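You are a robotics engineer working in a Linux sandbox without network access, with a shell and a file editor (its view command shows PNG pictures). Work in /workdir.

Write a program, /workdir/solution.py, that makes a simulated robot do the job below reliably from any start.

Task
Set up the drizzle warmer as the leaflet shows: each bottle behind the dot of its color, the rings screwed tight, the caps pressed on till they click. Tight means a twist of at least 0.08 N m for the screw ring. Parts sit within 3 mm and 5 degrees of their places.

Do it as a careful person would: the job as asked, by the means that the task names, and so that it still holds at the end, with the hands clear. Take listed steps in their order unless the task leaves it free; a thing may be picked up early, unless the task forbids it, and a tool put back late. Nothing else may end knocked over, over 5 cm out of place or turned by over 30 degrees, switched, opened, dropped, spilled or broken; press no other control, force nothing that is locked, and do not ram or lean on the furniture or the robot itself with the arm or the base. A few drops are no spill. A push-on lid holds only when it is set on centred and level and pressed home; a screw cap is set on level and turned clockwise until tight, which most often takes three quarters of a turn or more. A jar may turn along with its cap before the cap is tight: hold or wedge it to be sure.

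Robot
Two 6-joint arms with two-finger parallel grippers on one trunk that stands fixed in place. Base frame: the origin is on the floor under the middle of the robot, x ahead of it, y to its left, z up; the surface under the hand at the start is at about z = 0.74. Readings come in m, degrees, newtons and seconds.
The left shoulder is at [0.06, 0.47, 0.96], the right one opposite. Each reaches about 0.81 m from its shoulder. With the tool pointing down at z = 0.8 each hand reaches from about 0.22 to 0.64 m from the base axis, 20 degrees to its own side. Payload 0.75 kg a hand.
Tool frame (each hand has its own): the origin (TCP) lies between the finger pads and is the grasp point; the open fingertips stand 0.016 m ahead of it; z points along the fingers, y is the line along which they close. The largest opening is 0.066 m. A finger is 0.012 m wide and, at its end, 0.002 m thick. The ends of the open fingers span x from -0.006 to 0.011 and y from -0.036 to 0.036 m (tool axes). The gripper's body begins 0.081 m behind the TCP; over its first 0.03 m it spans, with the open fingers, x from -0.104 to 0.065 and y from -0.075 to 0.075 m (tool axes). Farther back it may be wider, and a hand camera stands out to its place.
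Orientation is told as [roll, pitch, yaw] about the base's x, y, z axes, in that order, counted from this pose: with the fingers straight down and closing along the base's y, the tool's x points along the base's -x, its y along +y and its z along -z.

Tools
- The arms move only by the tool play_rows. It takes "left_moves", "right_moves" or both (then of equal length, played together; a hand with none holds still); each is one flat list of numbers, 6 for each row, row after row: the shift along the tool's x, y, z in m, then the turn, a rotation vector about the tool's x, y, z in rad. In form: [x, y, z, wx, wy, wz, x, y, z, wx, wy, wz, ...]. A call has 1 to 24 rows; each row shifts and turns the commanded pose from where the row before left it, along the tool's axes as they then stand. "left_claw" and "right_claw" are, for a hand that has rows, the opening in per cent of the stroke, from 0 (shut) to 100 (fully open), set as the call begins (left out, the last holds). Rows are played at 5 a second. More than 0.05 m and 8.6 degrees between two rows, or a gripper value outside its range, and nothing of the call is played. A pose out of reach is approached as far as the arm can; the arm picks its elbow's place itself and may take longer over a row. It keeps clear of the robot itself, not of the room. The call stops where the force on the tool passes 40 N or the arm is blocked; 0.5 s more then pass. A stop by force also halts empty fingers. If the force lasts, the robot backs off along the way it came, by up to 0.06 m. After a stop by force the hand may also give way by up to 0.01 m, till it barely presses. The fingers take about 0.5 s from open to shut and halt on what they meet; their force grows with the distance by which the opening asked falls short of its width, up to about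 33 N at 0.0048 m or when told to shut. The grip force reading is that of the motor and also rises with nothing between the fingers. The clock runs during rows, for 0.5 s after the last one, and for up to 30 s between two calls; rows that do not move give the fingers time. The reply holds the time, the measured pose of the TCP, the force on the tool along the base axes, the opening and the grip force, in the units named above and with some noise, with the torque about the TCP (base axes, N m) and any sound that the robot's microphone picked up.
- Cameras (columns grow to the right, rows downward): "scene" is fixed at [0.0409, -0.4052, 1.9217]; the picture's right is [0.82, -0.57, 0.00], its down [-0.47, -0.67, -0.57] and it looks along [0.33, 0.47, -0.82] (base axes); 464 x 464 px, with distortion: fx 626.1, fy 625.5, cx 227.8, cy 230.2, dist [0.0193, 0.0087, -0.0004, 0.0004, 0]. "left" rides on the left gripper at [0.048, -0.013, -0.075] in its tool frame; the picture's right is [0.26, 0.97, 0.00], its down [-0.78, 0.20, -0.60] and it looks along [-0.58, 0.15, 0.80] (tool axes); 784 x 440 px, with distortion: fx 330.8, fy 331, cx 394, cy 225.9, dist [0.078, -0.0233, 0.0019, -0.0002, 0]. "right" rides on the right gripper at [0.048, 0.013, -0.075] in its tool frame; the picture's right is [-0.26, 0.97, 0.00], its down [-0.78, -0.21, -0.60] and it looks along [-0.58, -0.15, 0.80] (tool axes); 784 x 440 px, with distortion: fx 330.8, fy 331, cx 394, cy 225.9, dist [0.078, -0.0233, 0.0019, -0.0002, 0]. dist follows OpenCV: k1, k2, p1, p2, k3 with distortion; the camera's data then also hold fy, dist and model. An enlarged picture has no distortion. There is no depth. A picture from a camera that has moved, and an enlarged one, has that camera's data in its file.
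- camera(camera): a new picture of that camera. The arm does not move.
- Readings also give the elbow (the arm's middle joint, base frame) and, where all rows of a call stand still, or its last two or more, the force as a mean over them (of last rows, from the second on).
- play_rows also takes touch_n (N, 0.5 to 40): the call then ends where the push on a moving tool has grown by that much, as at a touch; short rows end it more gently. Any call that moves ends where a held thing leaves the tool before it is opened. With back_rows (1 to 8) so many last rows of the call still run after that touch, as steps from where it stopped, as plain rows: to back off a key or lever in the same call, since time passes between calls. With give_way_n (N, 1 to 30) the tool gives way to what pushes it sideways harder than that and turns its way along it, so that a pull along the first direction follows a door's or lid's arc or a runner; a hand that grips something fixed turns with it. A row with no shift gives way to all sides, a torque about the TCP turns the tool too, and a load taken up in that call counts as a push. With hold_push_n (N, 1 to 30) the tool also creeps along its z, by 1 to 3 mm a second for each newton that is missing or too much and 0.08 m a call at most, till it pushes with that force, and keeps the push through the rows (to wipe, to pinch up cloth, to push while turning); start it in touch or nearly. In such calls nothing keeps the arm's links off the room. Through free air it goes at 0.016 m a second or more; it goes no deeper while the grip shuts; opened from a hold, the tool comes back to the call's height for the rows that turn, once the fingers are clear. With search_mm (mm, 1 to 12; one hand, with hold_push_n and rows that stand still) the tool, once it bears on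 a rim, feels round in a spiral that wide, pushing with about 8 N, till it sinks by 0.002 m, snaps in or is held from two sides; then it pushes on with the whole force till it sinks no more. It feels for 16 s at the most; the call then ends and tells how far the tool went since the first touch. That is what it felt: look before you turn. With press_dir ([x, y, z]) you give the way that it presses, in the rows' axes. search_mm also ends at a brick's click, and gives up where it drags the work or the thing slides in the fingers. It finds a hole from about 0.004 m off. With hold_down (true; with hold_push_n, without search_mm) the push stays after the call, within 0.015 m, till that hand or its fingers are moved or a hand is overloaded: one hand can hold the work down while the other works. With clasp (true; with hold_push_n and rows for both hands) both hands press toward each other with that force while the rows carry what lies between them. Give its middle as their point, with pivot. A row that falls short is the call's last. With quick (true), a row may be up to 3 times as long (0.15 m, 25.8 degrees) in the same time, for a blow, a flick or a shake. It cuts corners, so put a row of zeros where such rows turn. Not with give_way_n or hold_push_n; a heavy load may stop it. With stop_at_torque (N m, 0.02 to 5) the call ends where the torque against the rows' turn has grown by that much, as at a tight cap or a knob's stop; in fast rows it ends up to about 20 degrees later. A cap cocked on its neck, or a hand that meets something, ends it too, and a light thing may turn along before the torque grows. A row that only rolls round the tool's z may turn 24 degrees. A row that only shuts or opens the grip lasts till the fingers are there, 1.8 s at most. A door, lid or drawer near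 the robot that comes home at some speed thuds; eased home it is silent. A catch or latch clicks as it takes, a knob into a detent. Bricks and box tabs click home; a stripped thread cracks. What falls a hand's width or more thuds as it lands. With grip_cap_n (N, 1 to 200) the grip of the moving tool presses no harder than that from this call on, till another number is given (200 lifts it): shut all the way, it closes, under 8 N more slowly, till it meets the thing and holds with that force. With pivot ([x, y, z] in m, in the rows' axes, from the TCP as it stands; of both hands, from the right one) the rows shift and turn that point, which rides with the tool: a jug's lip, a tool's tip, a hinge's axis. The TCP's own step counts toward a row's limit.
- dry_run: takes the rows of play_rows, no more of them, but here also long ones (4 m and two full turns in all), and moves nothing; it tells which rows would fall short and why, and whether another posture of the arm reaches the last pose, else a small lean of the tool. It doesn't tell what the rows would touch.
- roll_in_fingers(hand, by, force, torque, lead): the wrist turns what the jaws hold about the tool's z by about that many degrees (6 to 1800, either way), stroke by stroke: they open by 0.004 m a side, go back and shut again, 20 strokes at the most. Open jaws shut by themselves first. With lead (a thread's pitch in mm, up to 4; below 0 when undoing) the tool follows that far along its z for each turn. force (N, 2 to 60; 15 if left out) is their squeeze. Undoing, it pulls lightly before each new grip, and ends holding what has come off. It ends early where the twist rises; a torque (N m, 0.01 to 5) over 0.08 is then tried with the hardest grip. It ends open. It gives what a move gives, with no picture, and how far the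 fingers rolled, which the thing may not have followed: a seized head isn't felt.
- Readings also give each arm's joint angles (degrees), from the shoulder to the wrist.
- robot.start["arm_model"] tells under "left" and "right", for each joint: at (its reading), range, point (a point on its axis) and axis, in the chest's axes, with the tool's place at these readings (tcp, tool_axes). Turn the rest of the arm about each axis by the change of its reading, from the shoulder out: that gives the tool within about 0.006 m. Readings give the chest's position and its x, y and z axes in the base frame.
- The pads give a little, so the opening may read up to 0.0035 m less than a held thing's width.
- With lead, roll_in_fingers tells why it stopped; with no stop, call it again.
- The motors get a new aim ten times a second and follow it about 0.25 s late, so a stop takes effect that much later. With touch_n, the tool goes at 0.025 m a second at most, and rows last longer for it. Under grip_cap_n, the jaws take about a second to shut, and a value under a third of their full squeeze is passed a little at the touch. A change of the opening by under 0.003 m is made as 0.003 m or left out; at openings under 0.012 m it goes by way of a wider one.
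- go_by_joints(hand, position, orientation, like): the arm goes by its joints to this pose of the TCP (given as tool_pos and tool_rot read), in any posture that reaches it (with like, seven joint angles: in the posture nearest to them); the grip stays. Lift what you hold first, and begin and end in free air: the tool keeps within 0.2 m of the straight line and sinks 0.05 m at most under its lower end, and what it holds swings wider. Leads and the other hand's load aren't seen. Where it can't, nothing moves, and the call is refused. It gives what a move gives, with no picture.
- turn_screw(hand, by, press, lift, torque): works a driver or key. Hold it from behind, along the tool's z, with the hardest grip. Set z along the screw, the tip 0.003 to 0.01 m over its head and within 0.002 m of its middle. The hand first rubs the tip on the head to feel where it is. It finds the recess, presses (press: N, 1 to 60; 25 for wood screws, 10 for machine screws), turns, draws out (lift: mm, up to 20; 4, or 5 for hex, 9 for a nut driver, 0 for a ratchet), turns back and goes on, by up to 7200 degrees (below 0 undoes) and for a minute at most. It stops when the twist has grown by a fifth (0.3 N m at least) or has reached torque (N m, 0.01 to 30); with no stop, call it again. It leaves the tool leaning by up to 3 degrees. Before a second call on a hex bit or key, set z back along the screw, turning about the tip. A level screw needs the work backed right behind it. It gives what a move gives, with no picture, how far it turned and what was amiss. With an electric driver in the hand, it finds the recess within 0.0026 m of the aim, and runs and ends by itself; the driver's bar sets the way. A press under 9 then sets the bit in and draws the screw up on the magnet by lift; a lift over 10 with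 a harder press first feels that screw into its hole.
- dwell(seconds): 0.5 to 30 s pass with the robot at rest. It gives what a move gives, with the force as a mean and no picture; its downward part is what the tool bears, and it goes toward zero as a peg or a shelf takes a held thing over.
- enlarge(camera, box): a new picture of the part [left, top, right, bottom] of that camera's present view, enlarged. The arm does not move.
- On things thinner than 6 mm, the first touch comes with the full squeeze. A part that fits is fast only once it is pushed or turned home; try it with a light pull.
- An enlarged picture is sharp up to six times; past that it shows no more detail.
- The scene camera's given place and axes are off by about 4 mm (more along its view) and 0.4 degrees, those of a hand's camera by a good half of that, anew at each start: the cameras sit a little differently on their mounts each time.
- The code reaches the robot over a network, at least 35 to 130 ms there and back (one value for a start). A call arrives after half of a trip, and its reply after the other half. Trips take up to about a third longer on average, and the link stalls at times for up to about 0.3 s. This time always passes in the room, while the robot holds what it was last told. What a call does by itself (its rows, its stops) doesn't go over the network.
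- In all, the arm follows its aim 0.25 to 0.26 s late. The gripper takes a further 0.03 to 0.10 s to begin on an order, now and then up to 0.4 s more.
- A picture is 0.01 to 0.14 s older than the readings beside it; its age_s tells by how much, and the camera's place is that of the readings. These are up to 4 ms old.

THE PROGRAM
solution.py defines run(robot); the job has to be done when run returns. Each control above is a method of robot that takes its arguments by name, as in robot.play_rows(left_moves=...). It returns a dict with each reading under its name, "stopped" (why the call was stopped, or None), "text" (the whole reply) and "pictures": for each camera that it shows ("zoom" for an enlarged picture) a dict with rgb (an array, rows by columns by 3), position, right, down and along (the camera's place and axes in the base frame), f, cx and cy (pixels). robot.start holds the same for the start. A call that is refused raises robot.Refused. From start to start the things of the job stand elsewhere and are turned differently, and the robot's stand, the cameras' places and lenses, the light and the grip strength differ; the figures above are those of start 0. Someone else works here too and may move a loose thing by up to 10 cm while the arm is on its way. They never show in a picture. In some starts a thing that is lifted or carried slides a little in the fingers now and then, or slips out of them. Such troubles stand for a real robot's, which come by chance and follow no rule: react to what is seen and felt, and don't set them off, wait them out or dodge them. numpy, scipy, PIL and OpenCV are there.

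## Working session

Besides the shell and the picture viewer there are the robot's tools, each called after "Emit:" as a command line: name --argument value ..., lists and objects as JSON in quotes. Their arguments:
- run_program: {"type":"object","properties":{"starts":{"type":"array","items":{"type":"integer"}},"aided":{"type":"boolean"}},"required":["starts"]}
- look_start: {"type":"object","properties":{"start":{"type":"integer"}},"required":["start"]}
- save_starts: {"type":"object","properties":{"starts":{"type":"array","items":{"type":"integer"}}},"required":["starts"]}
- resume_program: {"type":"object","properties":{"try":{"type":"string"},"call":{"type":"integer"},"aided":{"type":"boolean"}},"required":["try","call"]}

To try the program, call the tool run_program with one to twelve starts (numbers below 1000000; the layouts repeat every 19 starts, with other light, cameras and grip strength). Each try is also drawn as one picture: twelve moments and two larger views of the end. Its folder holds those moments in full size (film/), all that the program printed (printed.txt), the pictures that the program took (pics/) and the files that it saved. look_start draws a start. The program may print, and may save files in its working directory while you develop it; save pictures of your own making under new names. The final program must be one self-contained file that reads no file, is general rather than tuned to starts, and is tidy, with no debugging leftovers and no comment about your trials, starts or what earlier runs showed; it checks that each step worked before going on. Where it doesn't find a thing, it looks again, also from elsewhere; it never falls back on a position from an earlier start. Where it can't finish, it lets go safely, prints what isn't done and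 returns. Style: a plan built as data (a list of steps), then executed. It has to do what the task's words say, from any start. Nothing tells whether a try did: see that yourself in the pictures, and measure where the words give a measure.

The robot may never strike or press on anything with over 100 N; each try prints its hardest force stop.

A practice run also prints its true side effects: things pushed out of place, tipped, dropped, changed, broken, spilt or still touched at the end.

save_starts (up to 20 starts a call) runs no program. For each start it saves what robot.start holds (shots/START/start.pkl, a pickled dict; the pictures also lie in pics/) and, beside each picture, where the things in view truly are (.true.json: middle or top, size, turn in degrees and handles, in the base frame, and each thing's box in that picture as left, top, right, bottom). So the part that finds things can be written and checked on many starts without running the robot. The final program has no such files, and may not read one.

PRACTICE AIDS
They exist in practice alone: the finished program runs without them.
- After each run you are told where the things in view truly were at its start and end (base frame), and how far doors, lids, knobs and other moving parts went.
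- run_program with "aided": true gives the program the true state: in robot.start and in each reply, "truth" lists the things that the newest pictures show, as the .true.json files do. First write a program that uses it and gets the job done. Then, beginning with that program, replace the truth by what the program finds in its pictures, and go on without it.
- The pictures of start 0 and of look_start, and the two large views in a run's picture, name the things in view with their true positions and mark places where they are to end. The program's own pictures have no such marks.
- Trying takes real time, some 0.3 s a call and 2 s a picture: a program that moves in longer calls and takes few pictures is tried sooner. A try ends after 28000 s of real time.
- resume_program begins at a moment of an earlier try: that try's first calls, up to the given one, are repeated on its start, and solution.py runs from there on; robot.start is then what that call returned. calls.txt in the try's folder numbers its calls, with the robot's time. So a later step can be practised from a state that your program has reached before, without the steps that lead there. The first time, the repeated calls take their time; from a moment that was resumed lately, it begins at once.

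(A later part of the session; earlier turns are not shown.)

```bash
cd /workdir && cat src/70_job.py
```

```text
# ---------------------------------------------------------------------------------------------
# The steps of the job
# ---------------------------------------------------------------------------------------------

# Heights of the parts' feet: on the warmer, above the table; on a bottle, above the bottle's foot.
WARMER_TOP, LINER_SEAT, COVER_SEAT, BOTTLE_SEAT, PROBE_SEAT = np.array([50, 16, 53.5, 20, 16]) * MM
NOZZLE_SEAT, RING_START, RING_SEAT, CAP_SEAT = np.array([102, 98.8, 93, 126.7]) * MM
LINER_TOP, NECK_TOP, NOZZLE_TOP = LINER_SEAT + 46 * MM, BOTTLE.height, NOZZLE_SEAT + NOZZLE.height
NECK, SPOUT = Shape(*BOTTLE.lofts[1:]), Shape(*NOZZLE.lofts[1:])
MOUTH = Shape(Loft([(20, 8), (50, 8)], at=PROBE_HOLE), WARMER.lofts[2])
TRIES = 5
# Where to aim, in mm along and across the hand, when an insertion has missed.
FEELING_ROUND = np.array([(0, 0), (0, 0), (1.2, 0), (-1.2, 0), (0, 1.2)]) * MM
RING_GRIP, TIGHT = 17, 0.11
SWING_STEP, SLOW_STEP, BOTTLE_PLAY = np.array([5, 3, 7]) * DEG
LOOSE_TURNING, FULL_TURNING, MOST_TURNING = np.array([850, 1150, 2000]) * DEG


def raised(pose, height):
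    return pose @ frame(Z * height)


def hover(world, arm, pose):
    """Holds the part above a pose, so that the camera sees past it to what lies there."""
    tool = arm.load.tool_for(pose)
    step = -tool[:3, :3] @ [18 * MM, 0, 30 * MM]
    world.travel(arm, shifted(tool, np.r_[step[:2], max(step[2], 28 * MM)]))


def tip_in(arm, rim, half, tilts, way, push, deep, end):
    """Brings a boxy part into (way 1) or over (way -1) a rim: one corner first, then the rest.

    `rim` is the part's pose with its foot level with the rim; the other arguments are in mm and degrees.
    """
    load, sides = arm.load, np.sign((arm.shoulder - rim[:3, 3]) @ rim[:3, :2])
    corner = np.r_[sides * half, 0] * MM
    pitch, roll = rim[:3, 1] * sides[0] * tilts[0] * DEG, -rim[:3, 0] * sides[1] * tilts[1] * DEG

    def tool(spin, toward_corner, height):
        step = np.r_[sides * way * toward_corner, height] * MM
        return load.tool_for(shifted(swung(rim, apply(rim, corner), spin), rim[:3, :3] @ step))

    top = tool(pitch + roll, -3, 16)
    arm.settle(tool(pitch + roll, -3, 3), top, apply(load.hold, corner), MM)
    arm.drop(tool(pitch + roll, -3, -deep), top)
    arm.through([tool(spin, np.array(push), -deep) for spin in (pitch + roll, roll, np.zeros(3))])
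    arm.through([tool(np.zeros(3), 0, -end)], 4 * MM)


def set_on(arm, pose, deep, attempt):
    """Lowers a round part onto a pose and `deep` beyond it."""
    forward = -unit(arm.here[:3, 0] * [1, 1, 0])
    goal = shifted(arm.load.tool_for(pose), FEELING_ROUND[attempt] @ [forward, np.cross(Z, forward)])
    top = shifted(goal, Z * 14 * MM)
    arm.settle(shifted(goal, Z * 3 * MM), top, arm.load.hold[:3, 3])
    arm.drop(shifted(goal, -Z * deep), top)


def press_home(arm, goal):
    """Presses straight down, harder and harder; returns whether a click was heard."""
    for _ in range(13):
        miss = difference(goal, arm.here)
        free = arm.play([nudged(arm.aim, np.r_[0.7 * miss[:2], -3 * MM, 0.5 * miss[3:]])])
        clicked = any("heard" in line and ("snap" in line or "click" in line) for line in arm.reply["text"].splitlines())
        if clicked or not free:
            break
    return clicked


def sunk(turned):
    """How far a ring has gone down its thread after being turned that far."""
    return np.minimum(turned / FULL_TURNING, 1) * (RING_START - RING_SEAT)


def short_of(arm, seat):
    """How far the held part is above its seat."""
    return arm.load.thing.pose[2, 3] - seat[2, 3]


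def seated(arm, seat, slack=2.5 * MM):
    """Whether the held part has come down to its seat without giving way between the fingers."""
    if short_of(arm, seat) < slack:
        with contextlib.suppress(Setback):
            check_hold(arm)
    thing = arm.load.thing
    return short_of(arm, seat) < slack and lean_of(thing.pose) < min(3 * MM / thing.kind.shape.radius, 6 * DEG)


def check_seat(thing, fit):
    """Counts a part as loose again unless the fit shows it upright on its seat."""
    thing.lost = fit.support < SEEN * thing.kind.sure
    if thing.lost or abs(fit.pose[2, 3] - thing.pose[2, 3]) > 2.5 * MM or lean_of(fit.pose) > 5 * DEG:
        thing.pose, thing.placed = fit.pose, False
        raise Setback(f"the {thing.kind.name} does not sit as it should")


class Job:
    def __init__(self, robot):
        self.world = World(robot)
        self.stacks = [{} for _ in SLOT_X]
        self.turned = [0.0 for _ in SLOT_X]

    def one(self, name):
        thing = self.world.all(name)[0]
        if thing.lost:
            self.world.find_again(thing)
        return thing

    def loose(self, name):
        return [thing for thing in self.world.all(name) if not thing.placed]

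    def solids(self, but=()):
        """What may hide some of the warmer and its contents."""
        held = [arm.load.thing for arm in self.world.arms if arm.load]
        return [thing.solid for thing in self.world.things
                if (thing.placed or thing in held) and thing.kind.name != "liner" and thing not in but]

    def finish(self, arm, seat, slot=None):
        """Lets go of a part that has reached its seat."""
        thing = arm.load.thing
        let_go(arm)
        thing.pose, thing.placed = seat, True
        if slot is not None:
            self.stacks[slot][thing.kind.name] = thing
        return thing

    # -- looking

    def survey(self):
        world = self.world
        views = world.photograph()
        world.take_stock(views)
        for kind in KINDS.values():
            world.things += [Thing(kind, flat(0.4, 0.2, TABLE), 0) for _ in range(kind.count - len(world.all(kind.name)))]
        world.things = [thing for thing in world.things if len(thing.kind.holds) or thing.kind.name == "warmer"
                        or thing.support > thing.kind.sure]
        for thing in sorted(world.things, key=lambda thing: -thing.support):
            if thing.support < thing.kind.sure:
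                world.find_again(thing)
        world.match_colours(views)

    def sight_warmer(self, views):
        warmer = self.one("warmer")
        fit = Fit(WARMER, warmer.pose, views, on_table(warmer, 1.5), self.solids())
        if fit.support < SEEN * warmer.kind.sure:
            warmer.lost = True
            raise Setback("the warmer is not where it was")
        self.world.relocate(warmer, fit.pose)
        return fit.pose

    def sight_cover(self, views):
        cover = self.one("cover")
        fit = Fit(COVER, cover.pose, views, freedoms((1.5, 1.5, 0.3), (0, 0, 0.5)), self.solids([cover]))
        if fit.support < SEEN * cover.kind.sure:
            self.one("warmer").lost = True
            raise Setback("the cover is not where it was")
        cover.pose = fit.pose

    def sight_top(self, slot, view):
        """Finds the top of a bottle, or of the nozzle on it, and returns the bottle's pose."""
        stack = self.stacks[slot]
        own = stack.get("nozzle", stack["bottle"])
        shape = SPOUT if "ring" in stack else NOZZLE if "nozzle" in stack else NECK
        fit = Fit(shape, own.pose, [view], freedoms((1.5, 1.5, 0.2)), self.solids([own, stack["bottle"]]))
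        if fit.support < SEEN * own.kind.sure:
            self.one("warmer").lost = True
            raise Setback(f"the top of bottle {slot + 1} is not where it was")
        step = (fit.pose - own.pose)[:3, 3] * [1, 1, 0]
        for thing in stack.values():
            thing.pose = shifted(thing.pose, step)
        return stack["bottle"].pose

    def aim_at_top(self, arm, slot, level):
        """Looks at the held part and the bottle's top in one picture; returns the bottle's pose."""
        over = raised(self.stacks[slot]["bottle"].pose, level)
        hover(self.world, arm, over)
        view = arm.look(np.vstack([arm.load.thing.points, over[:3, 3] - Z * 15 * MM]), 16 * MM)
        check_hold(arm, view)
        return self.sight_top(slot, view)

    def look_over(self, slot):
        """Looks at a bottle from three sides; returns the fit of every part of its stack, and its yaw."""
        world, stack = self.world, self.stacks[slot]
        bottle, solids = stack["bottle"], self.solids(stack.values()) + [self.one("warmer").solid]
        views = world.examine(apply(bottle.pose, Z * (RING_SEAT + 8 * MM)), 0.04, 3, world.arms[:1])
        fits = {}
        for name, thing in stack.items():
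            freedom = freedoms((1.5, 1.5, 1), (0.5, 0.5, 4)) if thing is bottle else freedoms((1.5, 1.5, 3), (2, 2, 0))
            others = solids + [other.solid for other in stack.values() if other is not thing]
            fits[name] = Fit(thing.kind.shape, thing.pose, views, freedom, others)
            if thing is bottle:
                singles = [Fit(BOTTLE, fits[name].pose, [view], freedoms((0.6, 0.6, 0.6), (0, 0, 3)), others) for view in views]
        yaws = [wrap(yaw_of(fit.pose) - yaw_of(self.one("cover").pose), np.pi / 2) for fit in (fits["bottle"], *singles)]
        return fits, float(np.median(yaws))

    # -- liner, cover and bottles

    def put_liner(self):
        world = self.world
        arm = bring(world, world.all("liner"), raised(self.one("warmer").pose, LINER_SEAT + 12 * MM), 0.04)
        for _ in range(TRIES):
            rim = raised(self.one("warmer").pose, WARMER_TOP)
            world.travel(arm, shifted(arm.load.tool_for(rim), Z * 0.03 + unit((arm.shoulder - rim[:3, 3]) * [1, 0, 0]) * 0.04))
            view = arm.look()
            check_hold(arm, view)
            warmer = self.sight_warmer([view])
            tip_in(arm, raised(warmer, WARMER_TOP), (115, 25), (2.5, 10), 1, (1.2, 2), 5, 12)
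            seat = raised(warmer, LINER_SEAT)
            tips = apply(arm.load.tool_for(seat), [FINGERTIP + side * Y * STROKE / 2 for side in (1, -1)])
            early = max(TABLE + WARMER_TOP + 2 * MM - tips[:, 2].min(), 0)
            arm.lower(arm.load.tool_for(raised(seat, early or -2 * MM)), arm.load.hold[:3, 3], 6 * MM, 8 * MM)
            if seated(arm, seat, early + 2.5 * MM):
                self.finish(arm, seat)
                return
            arm.lift(0.05)
        raise Setback("the liner does not go into the well")

    def put_cover(self):
        world = self.world
        arm = bring(world, world.all("cover"), raised(self.one("warmer").pose, COVER_SEAT), 0.03, world.all("liner"))
        for _ in range(TRIES):
            world.travel(arm, shifted(arm.load.tool_for(raised(self.one("warmer").pose, LINER_TOP)), Z * 0.04))
            view = arm.look()
            check_hold(arm, view)
            warmer = self.sight_warmer([view])
            tip_in(arm, raised(warmer, LINER_TOP), (116, 26), (2, 9), -1, (1.2, 2), 5, 7)
            seat = raised(warmer, COVER_SEAT)
            arm.lower(arm.load.tool_for(raised(seat, -4 * MM)), arm.load.hold[:3, 3], 6 * MM, 8 * MM)
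            if seated(arm, seat, 2 * MM):
                self.finish(arm, seat)
                return
            arm.lift(0.03)
        raise Setback("the cover does not go onto the liner")

    def bottle_seat(self, slot):
        return self.one("cover").pose @ flat(SLOT_X[slot] * MM, 0, BOTTLE_SEAT - COVER_SEAT)

    def clear_parts(self):
        """Brings forward the small parts that could not be reached once the bottles stand in the warmer."""
        world = self.world
        later = [Thing(KINDS[name], raised(self.bottle_seat(slot), level)) for slot in range(len(SLOT_X))
                 for name, level in (("bottle", 0), ("ring", RING_SEAT), ("cap", CAP_SEAT))]
        for name in ("nozzle", "ring", "cap", "thermometer"):
            for thing in self.loose(name):
                if thing.lost:
                    world.find_again(thing)
                move = world.clearing_move(thing, later)
                if move and np.isfinite(move.cost):
                    take(world, move)
                    set_down(world, move.arm, move.target, move.station)

    def put_bottle(self, slot):
        world = self.world
        self.one("warmer")
        bottles = [bottle for bottle in world.all("bottle") if bottle.slot == slot]
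        arm = bring(world, bottles, self.bottle_seat(slot), 0.06)
        depth = COVER_SEAT + COVER.height - BOTTLE_SEAT
        for _ in range(TRIES):
            hover(world, arm, raised(self.bottle_seat(slot), depth))
            check_hold(arm)
            self.sight_cover([arm.look()])
            seat = self.bottle_seat(slot)
            tip_in(arm, raised(seat, depth), (18, 18), (7, 7), 1, (1.5, 1.5), 4, 12)
            arm.lower(arm.load.tool_for(raised(seat, -2 * MM)), arm.load.hold[:3, 3], 6 * MM, 10 * MM)
            if short_of(arm, seat) < 2.5 * MM:
                self.finish(arm, seat, slot)
                return
            arm.lift(0.03)
        raise Setback(f"bottle {slot + 1} does not go into its hole")

    # -- nozzles, rings and caps

    def bring_to_bottle(self, name, slot, level):
        """Takes up a loose part for a bottle; one that sits badly on that bottle comes first."""
        self.one("warmer")
        stack = self.stacks[slot]
        parts = [stack.pop(name)] if name in stack else self.loose(name)
        return bring(self.world, parts, raised(stack["bottle"].pose, level), 0.045, list(stack.values()))

    def put_nozzle(self, slot):
        arm = self.bring_to_bottle("nozzle", slot, NOZZLE_SEAT)
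        for attempt in range(TRIES):
            bottle = self.aim_at_top(arm, slot, NECK_TOP)
            seat = raised(bottle, NOZZLE_SEAT)
            set_on(arm, raised(bottle, NECK_TOP), 7 * MM, attempt)
            if short_of(arm, seat) < 4 * MM:
                arm.slide(-Z * 4 * MM)
            if seated(arm, seat):
                check_seat(self.finish(arm, seat, slot), self.look_over(slot)[0]["nozzle"])
                return
            arm.lift(0.02)
        raise Setback(f"no nozzle goes onto bottle {slot + 1}")

    def put_ring(self, slot):
        stack, back = self.stacks[slot], BOTTLE_PLAY
        if "ring" not in stack:
            self.lay_ring(slot)
        for _ in range(3):
            self.screw_ring(slot, back)
            fits, yaw = self.look_over(slot)
            if fits["ring"].pose[2, 3] > stack["ring"].pose[2, 3] + 2.2 * MM:
                raise Setback(f"the ring of bottle {slot + 1} has stuck on its way down")
            if abs(yaw) < 3.5 * DEG:
                return
            back = np.clip(back - 0.8 * yaw, 0.4 * BOTTLE_PLAY, 1.6 * BOTTLE_PLAY)
        print(f"Bottle {slot + 1} may not stand quite square in its hole.")

    def lay_ring(self, slot):
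        arm = self.bring_to_bottle("ring", slot, RING_START)
        for attempt in range(TRIES):
            bottle = self.aim_at_top(arm, slot, NOZZLE_TOP)
            seat = raised(bottle, RING_START)
            set_on(arm, raised(bottle, NOZZLE_TOP), 28 * MM, attempt)
            arm.lower(arm.load.tool_for(raised(seat, -2 * MM)), arm.load.hold[:3, 3], 4 * MM, 3 * MM)
            if short_of(arm, seat) < 2.5 * MM:
                self.finish(arm, seat, slot)
                return
            arm.lift(0.045)
        raise Setback(f"no ring goes onto bottle {slot + 1}")

    def swing(self, slot):
        """Tool poses round a bottle's ring, in clockwise order, at the least pitch that leaves room to turn."""
        arm, stack = self.world.arms[0], self.stacks[slot]
        centre = apply(stack["bottle"].pose, Z * (RING_START + RING.height / 2))
        terrain = self.world.terrain(list(stack.values()))
        yaws = heading(centre - arm.shoulder) - np.arange(-30, 31) * SWING_STEP
        options = []
        for pitch in np.arange(0, 46, PITCH_STEP) * DEG:
            poses = np.array([hand_pose(centre, yaw, pitch) for yaw in yaws])
            poses = poses @ frame(-(FINGERTIP - 4 * MM * Z) if pitch else -(FINGERTIP - 5 * MM * Z) * Z)
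            runs, _ = ndimage.label(pose_costs(arm, poses, opening_for(2 * RING.radius), terrain, 0.02) < 6 + 3 * pitch)
            if runs.any():
                longest = poses[runs == np.bincount(runs[runs > 0]).argmax()]
                options.append((min(len(longest), 24) - pitch / DEG / 3, longest))
        if not options:
            raise Setback(f"the hand cannot turn round bottle {slot + 1}")
        return max(options, key=lambda option: option[0])[1]

    def reach_ring(self, slot):
        """Brings the open fingers down round a ring; returns the swing that begins there."""
        arm, stack = self.world.arms[0], self.stacks[slot]
        arm.grip(opening_for(2 * RING.radius))
        self.one("warmer")
        poses = self.swing(slot)
        self.world.travel(arm, shifted(poses[0], Z * 0.07))
        before = stack["bottle"].pose
        step = (self.sight_top(slot, arm.look(stack["nozzle"].points, 14 * MM)) - before)[:3, 3]
        first = shifted(poses[0], step - Z * sunk(self.turned[slot]))
        arm.settle(first, shifted(first, Z * 0.02), FINGERTIP, 0.8 * MM)
        arm.rest()
        return [shifted(pose, step) for pose in poses]

    def turn_through(self, poses, step=ROW_SPIN, **options):
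        """Turns the hand round a ring; returns False if the turn was cut short."""
        arm = self.world.arms[0]
        if poses[0][2, 2] < -0.999:
            arm.spin(sum(wrap(yaw_of(a) - yaw_of(b)) for a, b in zip([arm.here, *poses], poses)), step, **options)
        else:
            arm.follow([arm.readings_for(pose) for pose in poses], **options)
        return not arm.reply["stopped"]

    def turn_by(self, slot, angle, **options):
        """Turns the hand slowly about a bottle's axis."""
        arm, axis = self.world.arms[0], self.stacks[slot]["bottle"].middle
        shares = np.linspace(0, 1, int(abs(angle) / SLOW_STEP) + 2)[1:]
        return self.turn_through([swung(arm.here, axis, Z * angle * share) for share in shares], SLOW_STEP, **options)

    def hold_ring(self, slot):
        arm = self.world.arms[0]
        arm.grip(0, RING_GRIP * np.clip(self.turned[slot] / FULL_TURNING, 1, 2), rows=6)
        if abs(arm.opening - 2 * RING.radius) > 4 * MM:
            raise Setback(f"the fingers did not close on the ring of bottle {slot + 1}")

    def release_ring(self):
        self.world.arms[0].grip(opening_for(2 * RING.radius), rows=2)

    def stroke(self, slot, poses, idle, wary):
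        """Turns the held ring through some poses; returns False as soon as it resists."""
        arm = self.world.arms[0]
        for first in range(0, len(poses), 14):
            slow = wary or self.turned[slot] + first * SWING_STEP > LOOSE_TURNING
            if (not self.turn_through(poses[first:first + 14], SLOW_STEP if slow else 15 * DEG, stop_at_torque=TIGHT)
                    or arm.twist > idle + TIGHT):
                arm.rest()
                return False
        return True

    def screw_ring(self, slot, back):
        """Turns a ring until it resists two strokes running; the bottle, dragged along, is then turned back."""
        arm, stack = self.world.arms[0], self.stacks[slot]
        poses = self.reach_ring(slot)
        self.turn_by(slot, -SWING_STEP)
        idle, resisted, most = arm.twist, False, self.turned[slot] + MOST_TURNING
        while self.turned[slot] < most:
            depths = sunk(self.turned[slot] + np.arange(len(poses)) * SWING_STEP)
            path = [shifted(pose, -Z * depth) for pose, depth in zip(poses, depths)]
            miss = arm.miss(path[1], FINGERTIP)
            if norm(miss) > 0.8 * MM:
                arm.slide(0.7 * miss)
            self.hold_ring(slot)
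            arm.slide(-Z * (depths[-1] - depths[0]), [1])
            free = self.stroke(slot, path[2:], idle, resisted)
            reached = int(np.argmin([abs(wrap(yaw_of(pose) - yaw_of(arm.here))) for pose in poses]))
            self.release_ring()
            if resisted and not free and reached * SWING_STEP < 35 * DEG:
                self.hold_ring(slot)
                self.turn_by(slot, back)
                self.release_ring()
                arm.lift(0.065)
                stack["ring"].pose = raised(stack["bottle"].pose, RING_SEAT)
                return
            self.turn_through([shifted(pose, -Z * depths[reached]) for pose in poses[max(reached, 2):0:-1]])
            self.turned[slot] += max((reached - 1) * SWING_STEP, 30 * DEG)
            resisted = not free
        raise Setback(f"the ring of bottle {slot + 1} does not come tight")

    def put_cap(self, slot):
        """The click tells that a cap is on. Without one it is pushed from above, and its height is measured."""
        stack = self.stacks[slot]
        if "cap" not in stack and self.lay_cap(slot):
            return
        cap = stack["cap"]
        for pushed in (False, True):
            fit = self.look_over(slot)[0]["cap"]
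            if fit.support < SEEN * cap.kind.sure:
                del stack["cap"]
                check_seat(cap, fit)
            if pushed and fit.pose[2, 3] < cap.pose[2, 3] + 1.2 * MM or self.push_cap(slot, fit.pose):
                return
        raise Setback(f"the cap of bottle {slot + 1} does not click")

    def lay_cap(self, slot):
        """Sets a cap on a nozzle and presses it down; returns whether it has clicked."""
        arm = self.bring_to_bottle("cap", slot, CAP_SEAT)
        for attempt in range(TRIES):
            bottle = self.aim_at_top(arm, slot, NOZZLE_TOP)
            seat = raised(bottle, CAP_SEAT)
            set_on(arm, raised(bottle, NOZZLE_TOP), 5 * MM, attempt)
            if short_of(arm, raised(bottle, NOZZLE_TOP)) < -2 * MM:
                clicked = press_home(arm, arm.load.tool_for(seat))
                self.finish(arm, seat, slot)
                return clicked
            arm.lift(0.02)
        raise Setback(f"no cap goes onto bottle {slot + 1}")

    def push_cap(self, slot, pose):
        """Pushes on a cap with the shut fingers; returns whether it has clicked."""
        arm, poses = self.world.arms[0], self.swing(slot)
        goal = poses[len(poses) // 2]
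        goal = shifted(goal, apply(pose, Z * CAP.height) - apply(goal, FINGERTIP))
        top = shifted(goal, Z * 15 * MM)
        self.world.travel(arm, shifted(goal, Z * 30 * MM))
        arm.grip(0, rows=3)
        arm.settle(shifted(goal, Z * 5 * MM), top, FINGERTIP, MM)
        arm.drop(goal, top)
        clicked = press_home(arm, goal)
        arm.rest()
        arm.lift(30 * MM)
        return clicked

    # -- thermometer

    def put_thermometer(self):
        world = self.world
        hole = flat(PROBE_HOLE[0] * MM, PROBE_HOLE[1] * MM, 0)
        arm = bring(world, world.all("thermometer"), raised(self.one("warmer").pose @ hole, PROBE_SEAT), 0.045)
        helper, load = next(other for other in world.arms if other is not arm), arm.load
        for attempt in range(TRIES):
            mouth = raised(self.one("warmer").pose @ hole, WARMER_TOP)
            world.travel(arm, load.tool_for(raised(mouth, 14 * MM)))
            views = world.examine(mouth[:3, 3] + Z * 0.04, 0.06, 2, [helper])
            world.park(helper)
            lever = load.thing.pose[:3, 3] - apply(arm.here, FINGERTIP)
            fit = Fit(PROBE, load.thing.pose, views, freedoms((2, 1.5, 2), (1.5, 4, 1.5), arm.here[:3, :3], lever))
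            if fit.support < SEEN * load.thing.kind.sure:
                raise Setback("the thermometer cannot be made out between the fingers")
            load.hold = inverse(arm.here) @ fit.pose
            warmer = Fit(MOUTH, self.sight_warmer(views), views, freedoms((1, 1, 0.2)), self.solids()).pose
            mouth, seat = raised(warmer @ hole, WARMER_TOP), raised(warmer @ hole, PROBE_SEAT)
            set_on(arm, mouth, 6 * MM, attempt)
            if short_of(arm, mouth) < -3.5 * MM:
                arm.lower(load.tool_for(raised(seat, -3 * MM)), load.hold[:3, 3], 6 * MM, 6 * MM)
                if seated(arm, seat):
                    probe = self.finish(arm, seat)
                    views = world.examine(probe.middle + Z * 0.02, 0.04)
                    check_seat(probe, Fit(PROBE, seat, views, freedoms((1, 1, 3), (2, 2, 0)), self.solids([probe])))
                    return
            arm.lift(mouth[2, 3] + 0.015 - load.thing.pose[2, 3])
        raise Setback("the thermometer does not go into its hole")
```

```bash
cd /workdir && cat src/90_run.py exp/x_dbg.py exp/x_r.py exp/ed.py exp/plan_all.sh exp/t_plan.py
```

```text
# ---------------------------------------------------------------------------------------------
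# The plan, in the leaflet's order
# ---------------------------------------------------------------------------------------------

Step = collections.namedtuple("Step", "title action arguments", defaults=[()])
SLOTS = range(len(SLOT_X))
PLAN = [
    Step("look over the table", Job.survey),
    Step("liner into the well", Job.put_liner),
    Step("cover onto the liner", Job.put_cover),
    Step("hemmed-in parts to the front", Job.clear_parts),
    *[Step(f"bottle behind dot {slot + 1}", Job.put_bottle, (slot,)) for slot in SLOTS],
    *[Step(f"nozzle onto bottle {slot + 1}", Job.put_nozzle, (slot,)) for slot in SLOTS],
    *[Step(f"ring screwed tight on bottle {slot + 1}", Job.put_ring, (slot,)) for slot in SLOTS],
    *[Step(f"cap pressed onto bottle {slot + 1}", Job.put_cap, (slot,)) for slot in SLOTS],
    Step("thermometer into its hole", Job.put_thermometer),
]
ATTEMPTS = 6


def attempt(job, step):
    """Tries a step once; after any mishap the hands are freed for whatever comes next."""
    try:
        step.action(job, *step.arguments)
        return True
    except Exception as mishap:
        print(f"{step.title}: {mishap}")
    for _ in range(3):
        try:
            free_hands(job.world)
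            break
        except Exception as mishap:
            print(f"freeing the hands: {mishap}")
    return False


def work_off(job, plan):
    """Like steps may wait for each other, but the next sort waits for them all. Returns what is undone."""
    undone = list(plan)
    for _, steps in itertools.groupby(plan, key=lambda step: step.action):
        steps = list(steps)
        for step in steps * ATTEMPTS:
            if step in undone and attempt(job, step):
                undone.remove(step)
        if any(step in undone for step in steps):
            break
    return undone


def run(robot):
    job = Job(robot)
    undone = work_off(job, PLAN)
    for arm in job.world.arms:
        job.world.park(arm)
    print("Not done: " + "; ".join(step.title for step in undone) if undone else "The warmer is set up.")


# ======== development diagnostics (not part of the final program) ========
import pickle, time, traceback
np.set_printoptions(precision=1,suppress=True,linewidth=220,floatmode='fixed',sign=' ')
class D: n=0;calls=0;truth={};job=None;pics=0;step='';heard=[];robot=None;clock=0
def _draw(fit,label):
    for o in fit.outlines[:2]:
        im=o.view.rgb.copy();gap,clear=o.nearest_edges(3);near=np.hypot(.7,.1*MM*o.view.scale(fit.pose[:3,3]))
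        for s,g,c in zip(o.spots,gap,clear): cv2.circle(im,tuple((s*8).round().astype(int).tolist()),10,(0,255,0) if abs(g)<1.5*near and c>.4 else (255,0,0),-1,cv2.LINE_AA,3)
        cv2.putText(im,'%d %s %.2f'%(D.n,label,fit.support),(4,20),0,.7,(255,255,0),2)
        cv2.imwrite('f%03d_%s%s.jpg'%(D.n,label,'' if o is fit.outlines[0] else '_b'),im[...,::-1],[1,85])
_Fit=Fit
class Fit(_Fit):
    def __init__(self,shape,pose,views,freedom,others=(),coarse=True):
        import sys;who=sys._getframe(1).f_code.co_name;_Fit.__init__(self,shape,pose,views,freedom,others,coarse)
        if who in('find','landmark_tracks','take_stock','sight_fingers'): return
        D.n+=1;name=[k for k,v in globals().items() if v is shape][0].lower();d=difference(self.pose,pose)
        print('    f%d %s %s sup %.2f sh %.2f d'%(D.n,who,name,self.support,self.share),d[:3]/MM,d[3:]/DEG);_draw(self,who+'_'+name)
        if self.support<.5 or D.keep: pickle.dump(dict(name=name,pose=pose,freedom=freedom,views=[{k:x for k,x in v.__dict__.items() if k not in('arm','cache')} for v in views],others=[([k for k,v in globals().items() if v is s][0],p) for s,p in others]),open('f%03d.pkl'%D.n,'wb'))
D.keep=False;D.limit=1900;D.more=900
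def truths(p,r=.02):
    for t in D.truth or []:
        m=t.get('centre')
        if m is not None and norm(np.array(m[:2])-p[:2])<r: print('      TRUE',t['name'],t['centre'],t['yaw'],t['tilt'])
def _wrap(owner,name,after):
    f=owner[name] if isinstance(owner,dict) else getattr(owner,name)
    def g(*a,**k):
        r=f(*a,**k);after(r,*a,**k);return r
    owner.__setitem__(name,g) if isinstance(owner,dict) else setattr(owner,name,g)
def _note(a): return [l[:200] for l in a.reply['text'].split('\n') if not l.strip().startswith(('left_','right_','chest','clock'))]
def _force(a): return np.array(a.reply[a.side+'_wrist_force'])
def _read(r,a,reply):
    if reply is a.robot.start: return
    D.calls+=1;D.clock=reply['clock'];extra=[l for l in reply['text'].split('\n') if 'heard' in l]
    if (reply['stopped'] and 'torque' not in reply['stopped']) or extra: print('    !',D.robot.n,a.side,(reply['stopped'] or '')[:90],*extra)
_wrap(Arm,'read',_read)
_wrap(Arm,'settle',lambda r,a,pose,top,point=np.zeros(3),tolerance=.6*MM,afresh=True:norm(a.miss(pose,point))>tolerance and print('    settle left',a.miss(pose,point)/MM))
_wrap(Arm,'drop',lambda r,a,pose,top:norm(a.miss(pose,FINGERTIP))>4*MM and print('    drop miss',a.miss(pose,FINGERTIP)/MM))
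_wrap(Arm,'lower',lambda r,a,pose,point=np.zeros(3),*x,**k:print('    lower miss',a.miss(pose,point)/MM,'F',_force(a)))
_take=take
def take(w,m):
    print('  take',m.thing.kind.name,m.arm.side,m.thing.middle/MM,'lean %.0f pitch %.0f'%(lean_of(m.thing.pose)/DEG,m.hold.pitch/DEG),'*'*(m.hold.grip.cost>0),'cost %.1f'%m.cost,'->',m.station[:3,3]/MM if m.station is not None else 'seat','call',D.robot.n)
    _take(w,m);print('    took %.1f'%(m.arm.opening/MM),'off',(m.arm.load.hold-inverse(m.final.tool))[:3,3]/MM)
_wrap(globals(),'set_on',lambda r,a,pose,deep,att:print('    set_on',(a.load.thing.pose-pose)[:3,3]/MM,'F',_force(a)))
_wrap(globals(),'tip_in',lambda r,a,rim,*x:print('    tip_in',difference(a.load.thing.pose,rim)[:3]/MM,difference(a.load.thing.pose,rim)[3:]/DEG,'F',_force(a)))
def _turned(r,j,poses,*s,**k):
    a=j.world.arms[0];e=a.miss(poses[-1],Z*.011)/MM
    print(' %d%s:%.2f'%(len(poses),'s'*len(k),a.twist),e if norm(e)>2 else '',end='' if r else 'STOP')
_wrap(Job,'turn_through',_turned)
_wrap(Job,'screw_ring',lambda r,j,s,b:print(' turned %.0f'%(j.turned[s]/DEG)))
_wrap(Job,'lay_cap',lambda r,j,s:j.look_over(s))
_wrap(globals(),'press_home',lambda r,a,goal:print('    pressed',r,a.miss(goal,FINGERTIP)/MM,'over',(a.here-a.aim)[:3,3]/MM,_force(a)))
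_wrap(Job,'look_over',lambda r,j,slot:(print('    yaw %.1f of %.1f'%(r[1]/DEG,yaw_of(j.one('cover').pose)/DEG)),truths(j.stacks[slot]['bottle'].middle)))
_wrap(World,'inspect',lambda r,w,t,p:print('  inspect',t.kind.name,p/MM,r,t.middle/MM,'lean %.0f'%(lean_of(t.pose)/DEG)))
_wrap(World,'take_stock',lambda r,w,v:print('  stock',' '.join('%s%d'%(t.kind.name[:3],t.support*100) for t in w.things),'wall %.3f'%w.wall))
_wrap(Search,'find',lambda r,s,k,*a:s.grid is not AREA and print('    find',k.name,[(round(t.support,2),round(lean_of(t.pose)/DEG)) for t in r]))
_attempt=attempt
def _save(job,name):
    names={id(t):i for i,t in enumerate(job.world.things)}
    pickle.dump(dict(arms=[dict({k:v for k,v in a.__dict__.items() if k not in('robot','lens','reply','load')},lens_data=dict(f=a.lens.focal[0],fy=a.lens.focal[1],cx=a.lens.centre[0],cy=a.lens.centre[1],dist=a.lens.bend)) for a in job.world.arms],things=[dict(t.__dict__,kind=t.kind.name) for t in job.world.things],
        world={k:getattr(job.world,k) for k in('wall','clutter','table')},stacks=[{k:names[id(t)] for k,t in s.items()} for s in job.stacks],job=dict(turned=job.turned),n=D.n),open(name,'wb'))
def attempt(job,step):
    k=PLAN.index(step);print('== %d'%k,step.title,'call',D.robot.n,'t %.0f'%D.clock);_save(job,'state_%d.pkl'%D.robot.n)
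    def action(*a):
        try: step.action(*a)
        except Setback: raise
        except Exception: traceback.print_exc();raise
    return _attempt(job,step._replace(action=action))
class Limit(BaseException): pass
class Counter:
    def __init__(s,r): s.r=r;s.n=0;s.start=r.start;s.Refused=r.Refused
    def __getattr__(s,k):
        f=getattr(s.r,k)
        def g(**a):
            s.n+=1
            try: r=f(**a)
            except s.Refused as e: print('    REFUSED',k,str(e)[:200]);raise
            if r.get('truth'): D.truth=r['truth']
            if s.n>D.limit: raise Limit('call limit')
            return r
        return g
_run=run
def run(robot):
    D.robot=Counter(robot);t=time.time()
    try: _run(D.robot)
    except BaseException: traceback.print_exc()
    print('calls',D.robot.n,'clock',D.clock,'real %.0f'%(time.time()-t))
def restore(robot,name,start):
    """Job from a saved state (for resume_program)."""
    S=pickle.load(open(name,'rb'));S0=pickle.load(open('/workdir/shots/%d/start.pkl'%(start%19),'rb'))
    job=Job.__new__(Job);w=job.world=World.__new__(World);w.__dict__.update(S['world']);w.arms=[];D.n=S['n']
    for d in S['arms']:
        a=Arm.__new__(Arm);a.__dict__.update(d);a.robot=robot;a.load=None;a.shunned=d.get('shunned',[]);a.reply=robot.start
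        pic=dict(rgb=np.zeros((*a.picture_size[::-1],3),np.uint8),**d['lens_data']) if 'lens_data' in d else S0['pictures'][a.side]
        a.lens=View(pic,a);w.arms.append(a)
    w.things=[]
    for d in S['things']:
        t=Thing(KINDS[d['kind']],d['pose']);t.__dict__.update(dict(d,kind=KINDS[d['kind']]));w.things.append(t)
    job.stacks=[{k:w.things[i] for k,i in s.items()} for s in S['stacks']]
    job.turned=[0.]*4
    for k,v in S.get('job',{}).items(): setattr(job,k,v)
    return job
def resumed(folder,call,first,last=99):
    """Makes run() carry on with PLAN[first:last] from a saved state."""
    global run
    def run(robot):
        global Job
        D.robot=Counter(robot);D.robot.n=call;D.limit=call+D.more;t=time.time()
        job=restore(D.robot,'/workdir/runs/%s/state_%d.pkl'%(folder,call),int(folder.split('start')[1]))
        try:
            if callable(first): first(job)
            else: work_off(job,PLAN[first:last])
        except BaseException: traceback.print_exc()
        print('calls',D.robot.n,'clock',D.clock,'real %.0f'%(time.time()-t))
def test(job):
    w=job.world;a=w.arms[0]
    poses=[hand_pose((.51,.118,.96),-38*DEG,7*DEG),hand_pose((.51,.118,.93),-38*DEG,0*DEG),hand_pose((.53,.285,.93),-21*DEG,0),hand_pose((.53,.285,.93),80*DEG,0),hand_pose((.337,-.094,.80),-65*DEG,15*DEG),hand_pose((.29,.02,.80),-63*DEG,0),hand_pose((.35,.46,.83),0,0),hand_pose((.45,-.03,.81),-52*DEG,22*DEG)]
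    for ip,pose in enumerate(poses):
        for iv in range(2):
            w.travel(a,shifted(pose,np.array([-.015,.01,.04])))
            top=shifted(pose,Z*11*MM);a.trim=np.zeros(6);out=[]
            for k in range(4):
                p=pose if k<3 else shifted(pose,-Z*9*MM)
                a.drop(p,top)
                if k<3: a.trim+=(.9,.5,.35)[k]*(a.readings_for(p)-a.q)
                out.append(a.miss(p,FINGERTIP)/MM)
            print(ip,iv,*out)
resumed('031_start10',508,test)
def sub(f,a,b):
    import glob
    f=glob.glob('/workdir/src/%s*'%f)[0] if '/' not in f else '/workdir/'+f
    s=open(f).read();assert s.count(a)==1,(f,s.count(a),a);open(f,'w').write(s.replace(a,b))
def cut(f,a,b,new):
    """replace from the start of a up to (not including) b"""
    import glob
    f=glob.glob('/workdir/src/%s*'%f)[0] if '/' not in f else '/workdir/'+f
    s=open(f).read();assert s.count(a)==1,(f,s.count(a),a);i=s.index(a);j=s.index(b,i+1) if b else len(s);open(f,'w').write(s[:i]+new+s[j:])
export OMP_NUM_THREADS=1 OPENBLAS_NUM_THREADS=1; (python exp/t_plan.py 0 1 2 3 4 5 6 7 8 9 > tmp/c0.txt 2>&1 &  python exp/t_plan.py 10 11 12 13 14 15 16 17 18 > tmp/c1.txt 2>&1; wait); cat tmp/c0.txt tmp/c1.txt | sed -E 's/ [bnrc]:L\+[0-9]+=[0-3]\.[0-9]//g; s/ [nrc]:R\+[0-9]+=[4-8]\.[0-9]>L\+[0-9]+=[0-3]\.[0-9]//g; s/ wall.*lin:/ lin:/'
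exec(open('/workdir/exp/t_clut.py').read())
def world(n):
    A,V,T,P=loadn(n);W=World.__new__(World);W.arms=list(A.values());W.things=T;import os
    if not os.path.exists(f'tmp/stand_{n}.pkl'):
        f=Search(V,Grid((.3,.3),(.75,.75),1.25*MM)).find(KINDS['stand'],T,2);print('stand',[round(t.support,2) for t in f]);pickle.dump(f[0].pose,open(f'tmp/stand_{n}.pkl','wb'))
    T.append(Thing(KINDS['stand'],pickle.load(open(f'tmp/stand_{n}.pkl','rb'))));W.map_clutter(V,P)
    for a in W.arms: a.parked=True
    return W,V
LEVEL=dict(nozzle=.102,ring=.0988,cap=.1267)
def show(m,t0):
    tl=lambda T:np.arccos(-T[2,2])/DEG
    return '%s%+.0f%s%s=%.1f'%(m.arm.side[0].upper(),m.hold.pitch/DEG,'/%+.0f'%(m.hold.grip.lean/DEG) if m.hold.grip.lean else '' ,'*' if m.hold.grip.cost else '',m.cost)
if sys.argv[0].endswith('t_plan.py'):
  for n in map(int,sys.argv[1:]):
    W,V=world(n);W.match_colours(V);Wp=W.all('warmer')[0].pose;t0=time.time()
    print(n,'wall %.3f'%W.wall,end=' ')
    def do(name,things,seat,rise,bear=()):
        out=[]
        for hop in range(5):
            m=W.best_move(things,seat,rise,bear);out.append(show(m,t0))
            if not np.isfinite(m.cost): m.thing.pose=seat;break
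            m.thing.pose=m.target
            if m.station is None: break
            if m.target[2,2]>.9: m.thing.pose=flat(*m.target[:2,3],TABLE,yaw_of(m.target))
            things=[m.thing]
        m.thing.placed=True;print(name+':'+'>'.join(out),end=' ');return m.thing
    do('lin',W.all('liner'),Wp@flat(0,0,.028),.04);do('cov',W.all('cover'),Wp@flat(0,0,.0535),.03,W.all('liner'))
    B=[Wp@flat(x*MM,0,.02) for x in SLOT_X]
    later=[Thing(KINDS[k],b@flat(0,0,z)) for b in B for k,z in(('bottle',0),('ring',.093),('cap',.1267))]
    for t in W.things:
        if t.kind.name in('nozzle','ring','cap','thermometer'):
            m=W.clearing_move(t,later)
            if m: print('CLEAR',t.kind.name[:3],show(m,0),end=' ');t.pose=m.target
    st=[[do('b',[b for b in W.all('bottle') if b.slot==k],B[k],.06)] for k in range(4)]
    for name,z in LEVEL.items():
        pass
        for k in range(4): st[k].append(do(name[0],[t for t in W.all(name) if not t.placed],B[k]@flat(0,0,z),.045,st[k]))
    do('th',W.all('thermometer'),Wp@flat(.135,0,.02),.045);print('t%.0f'%(time.time()-t0),flush=True)
```

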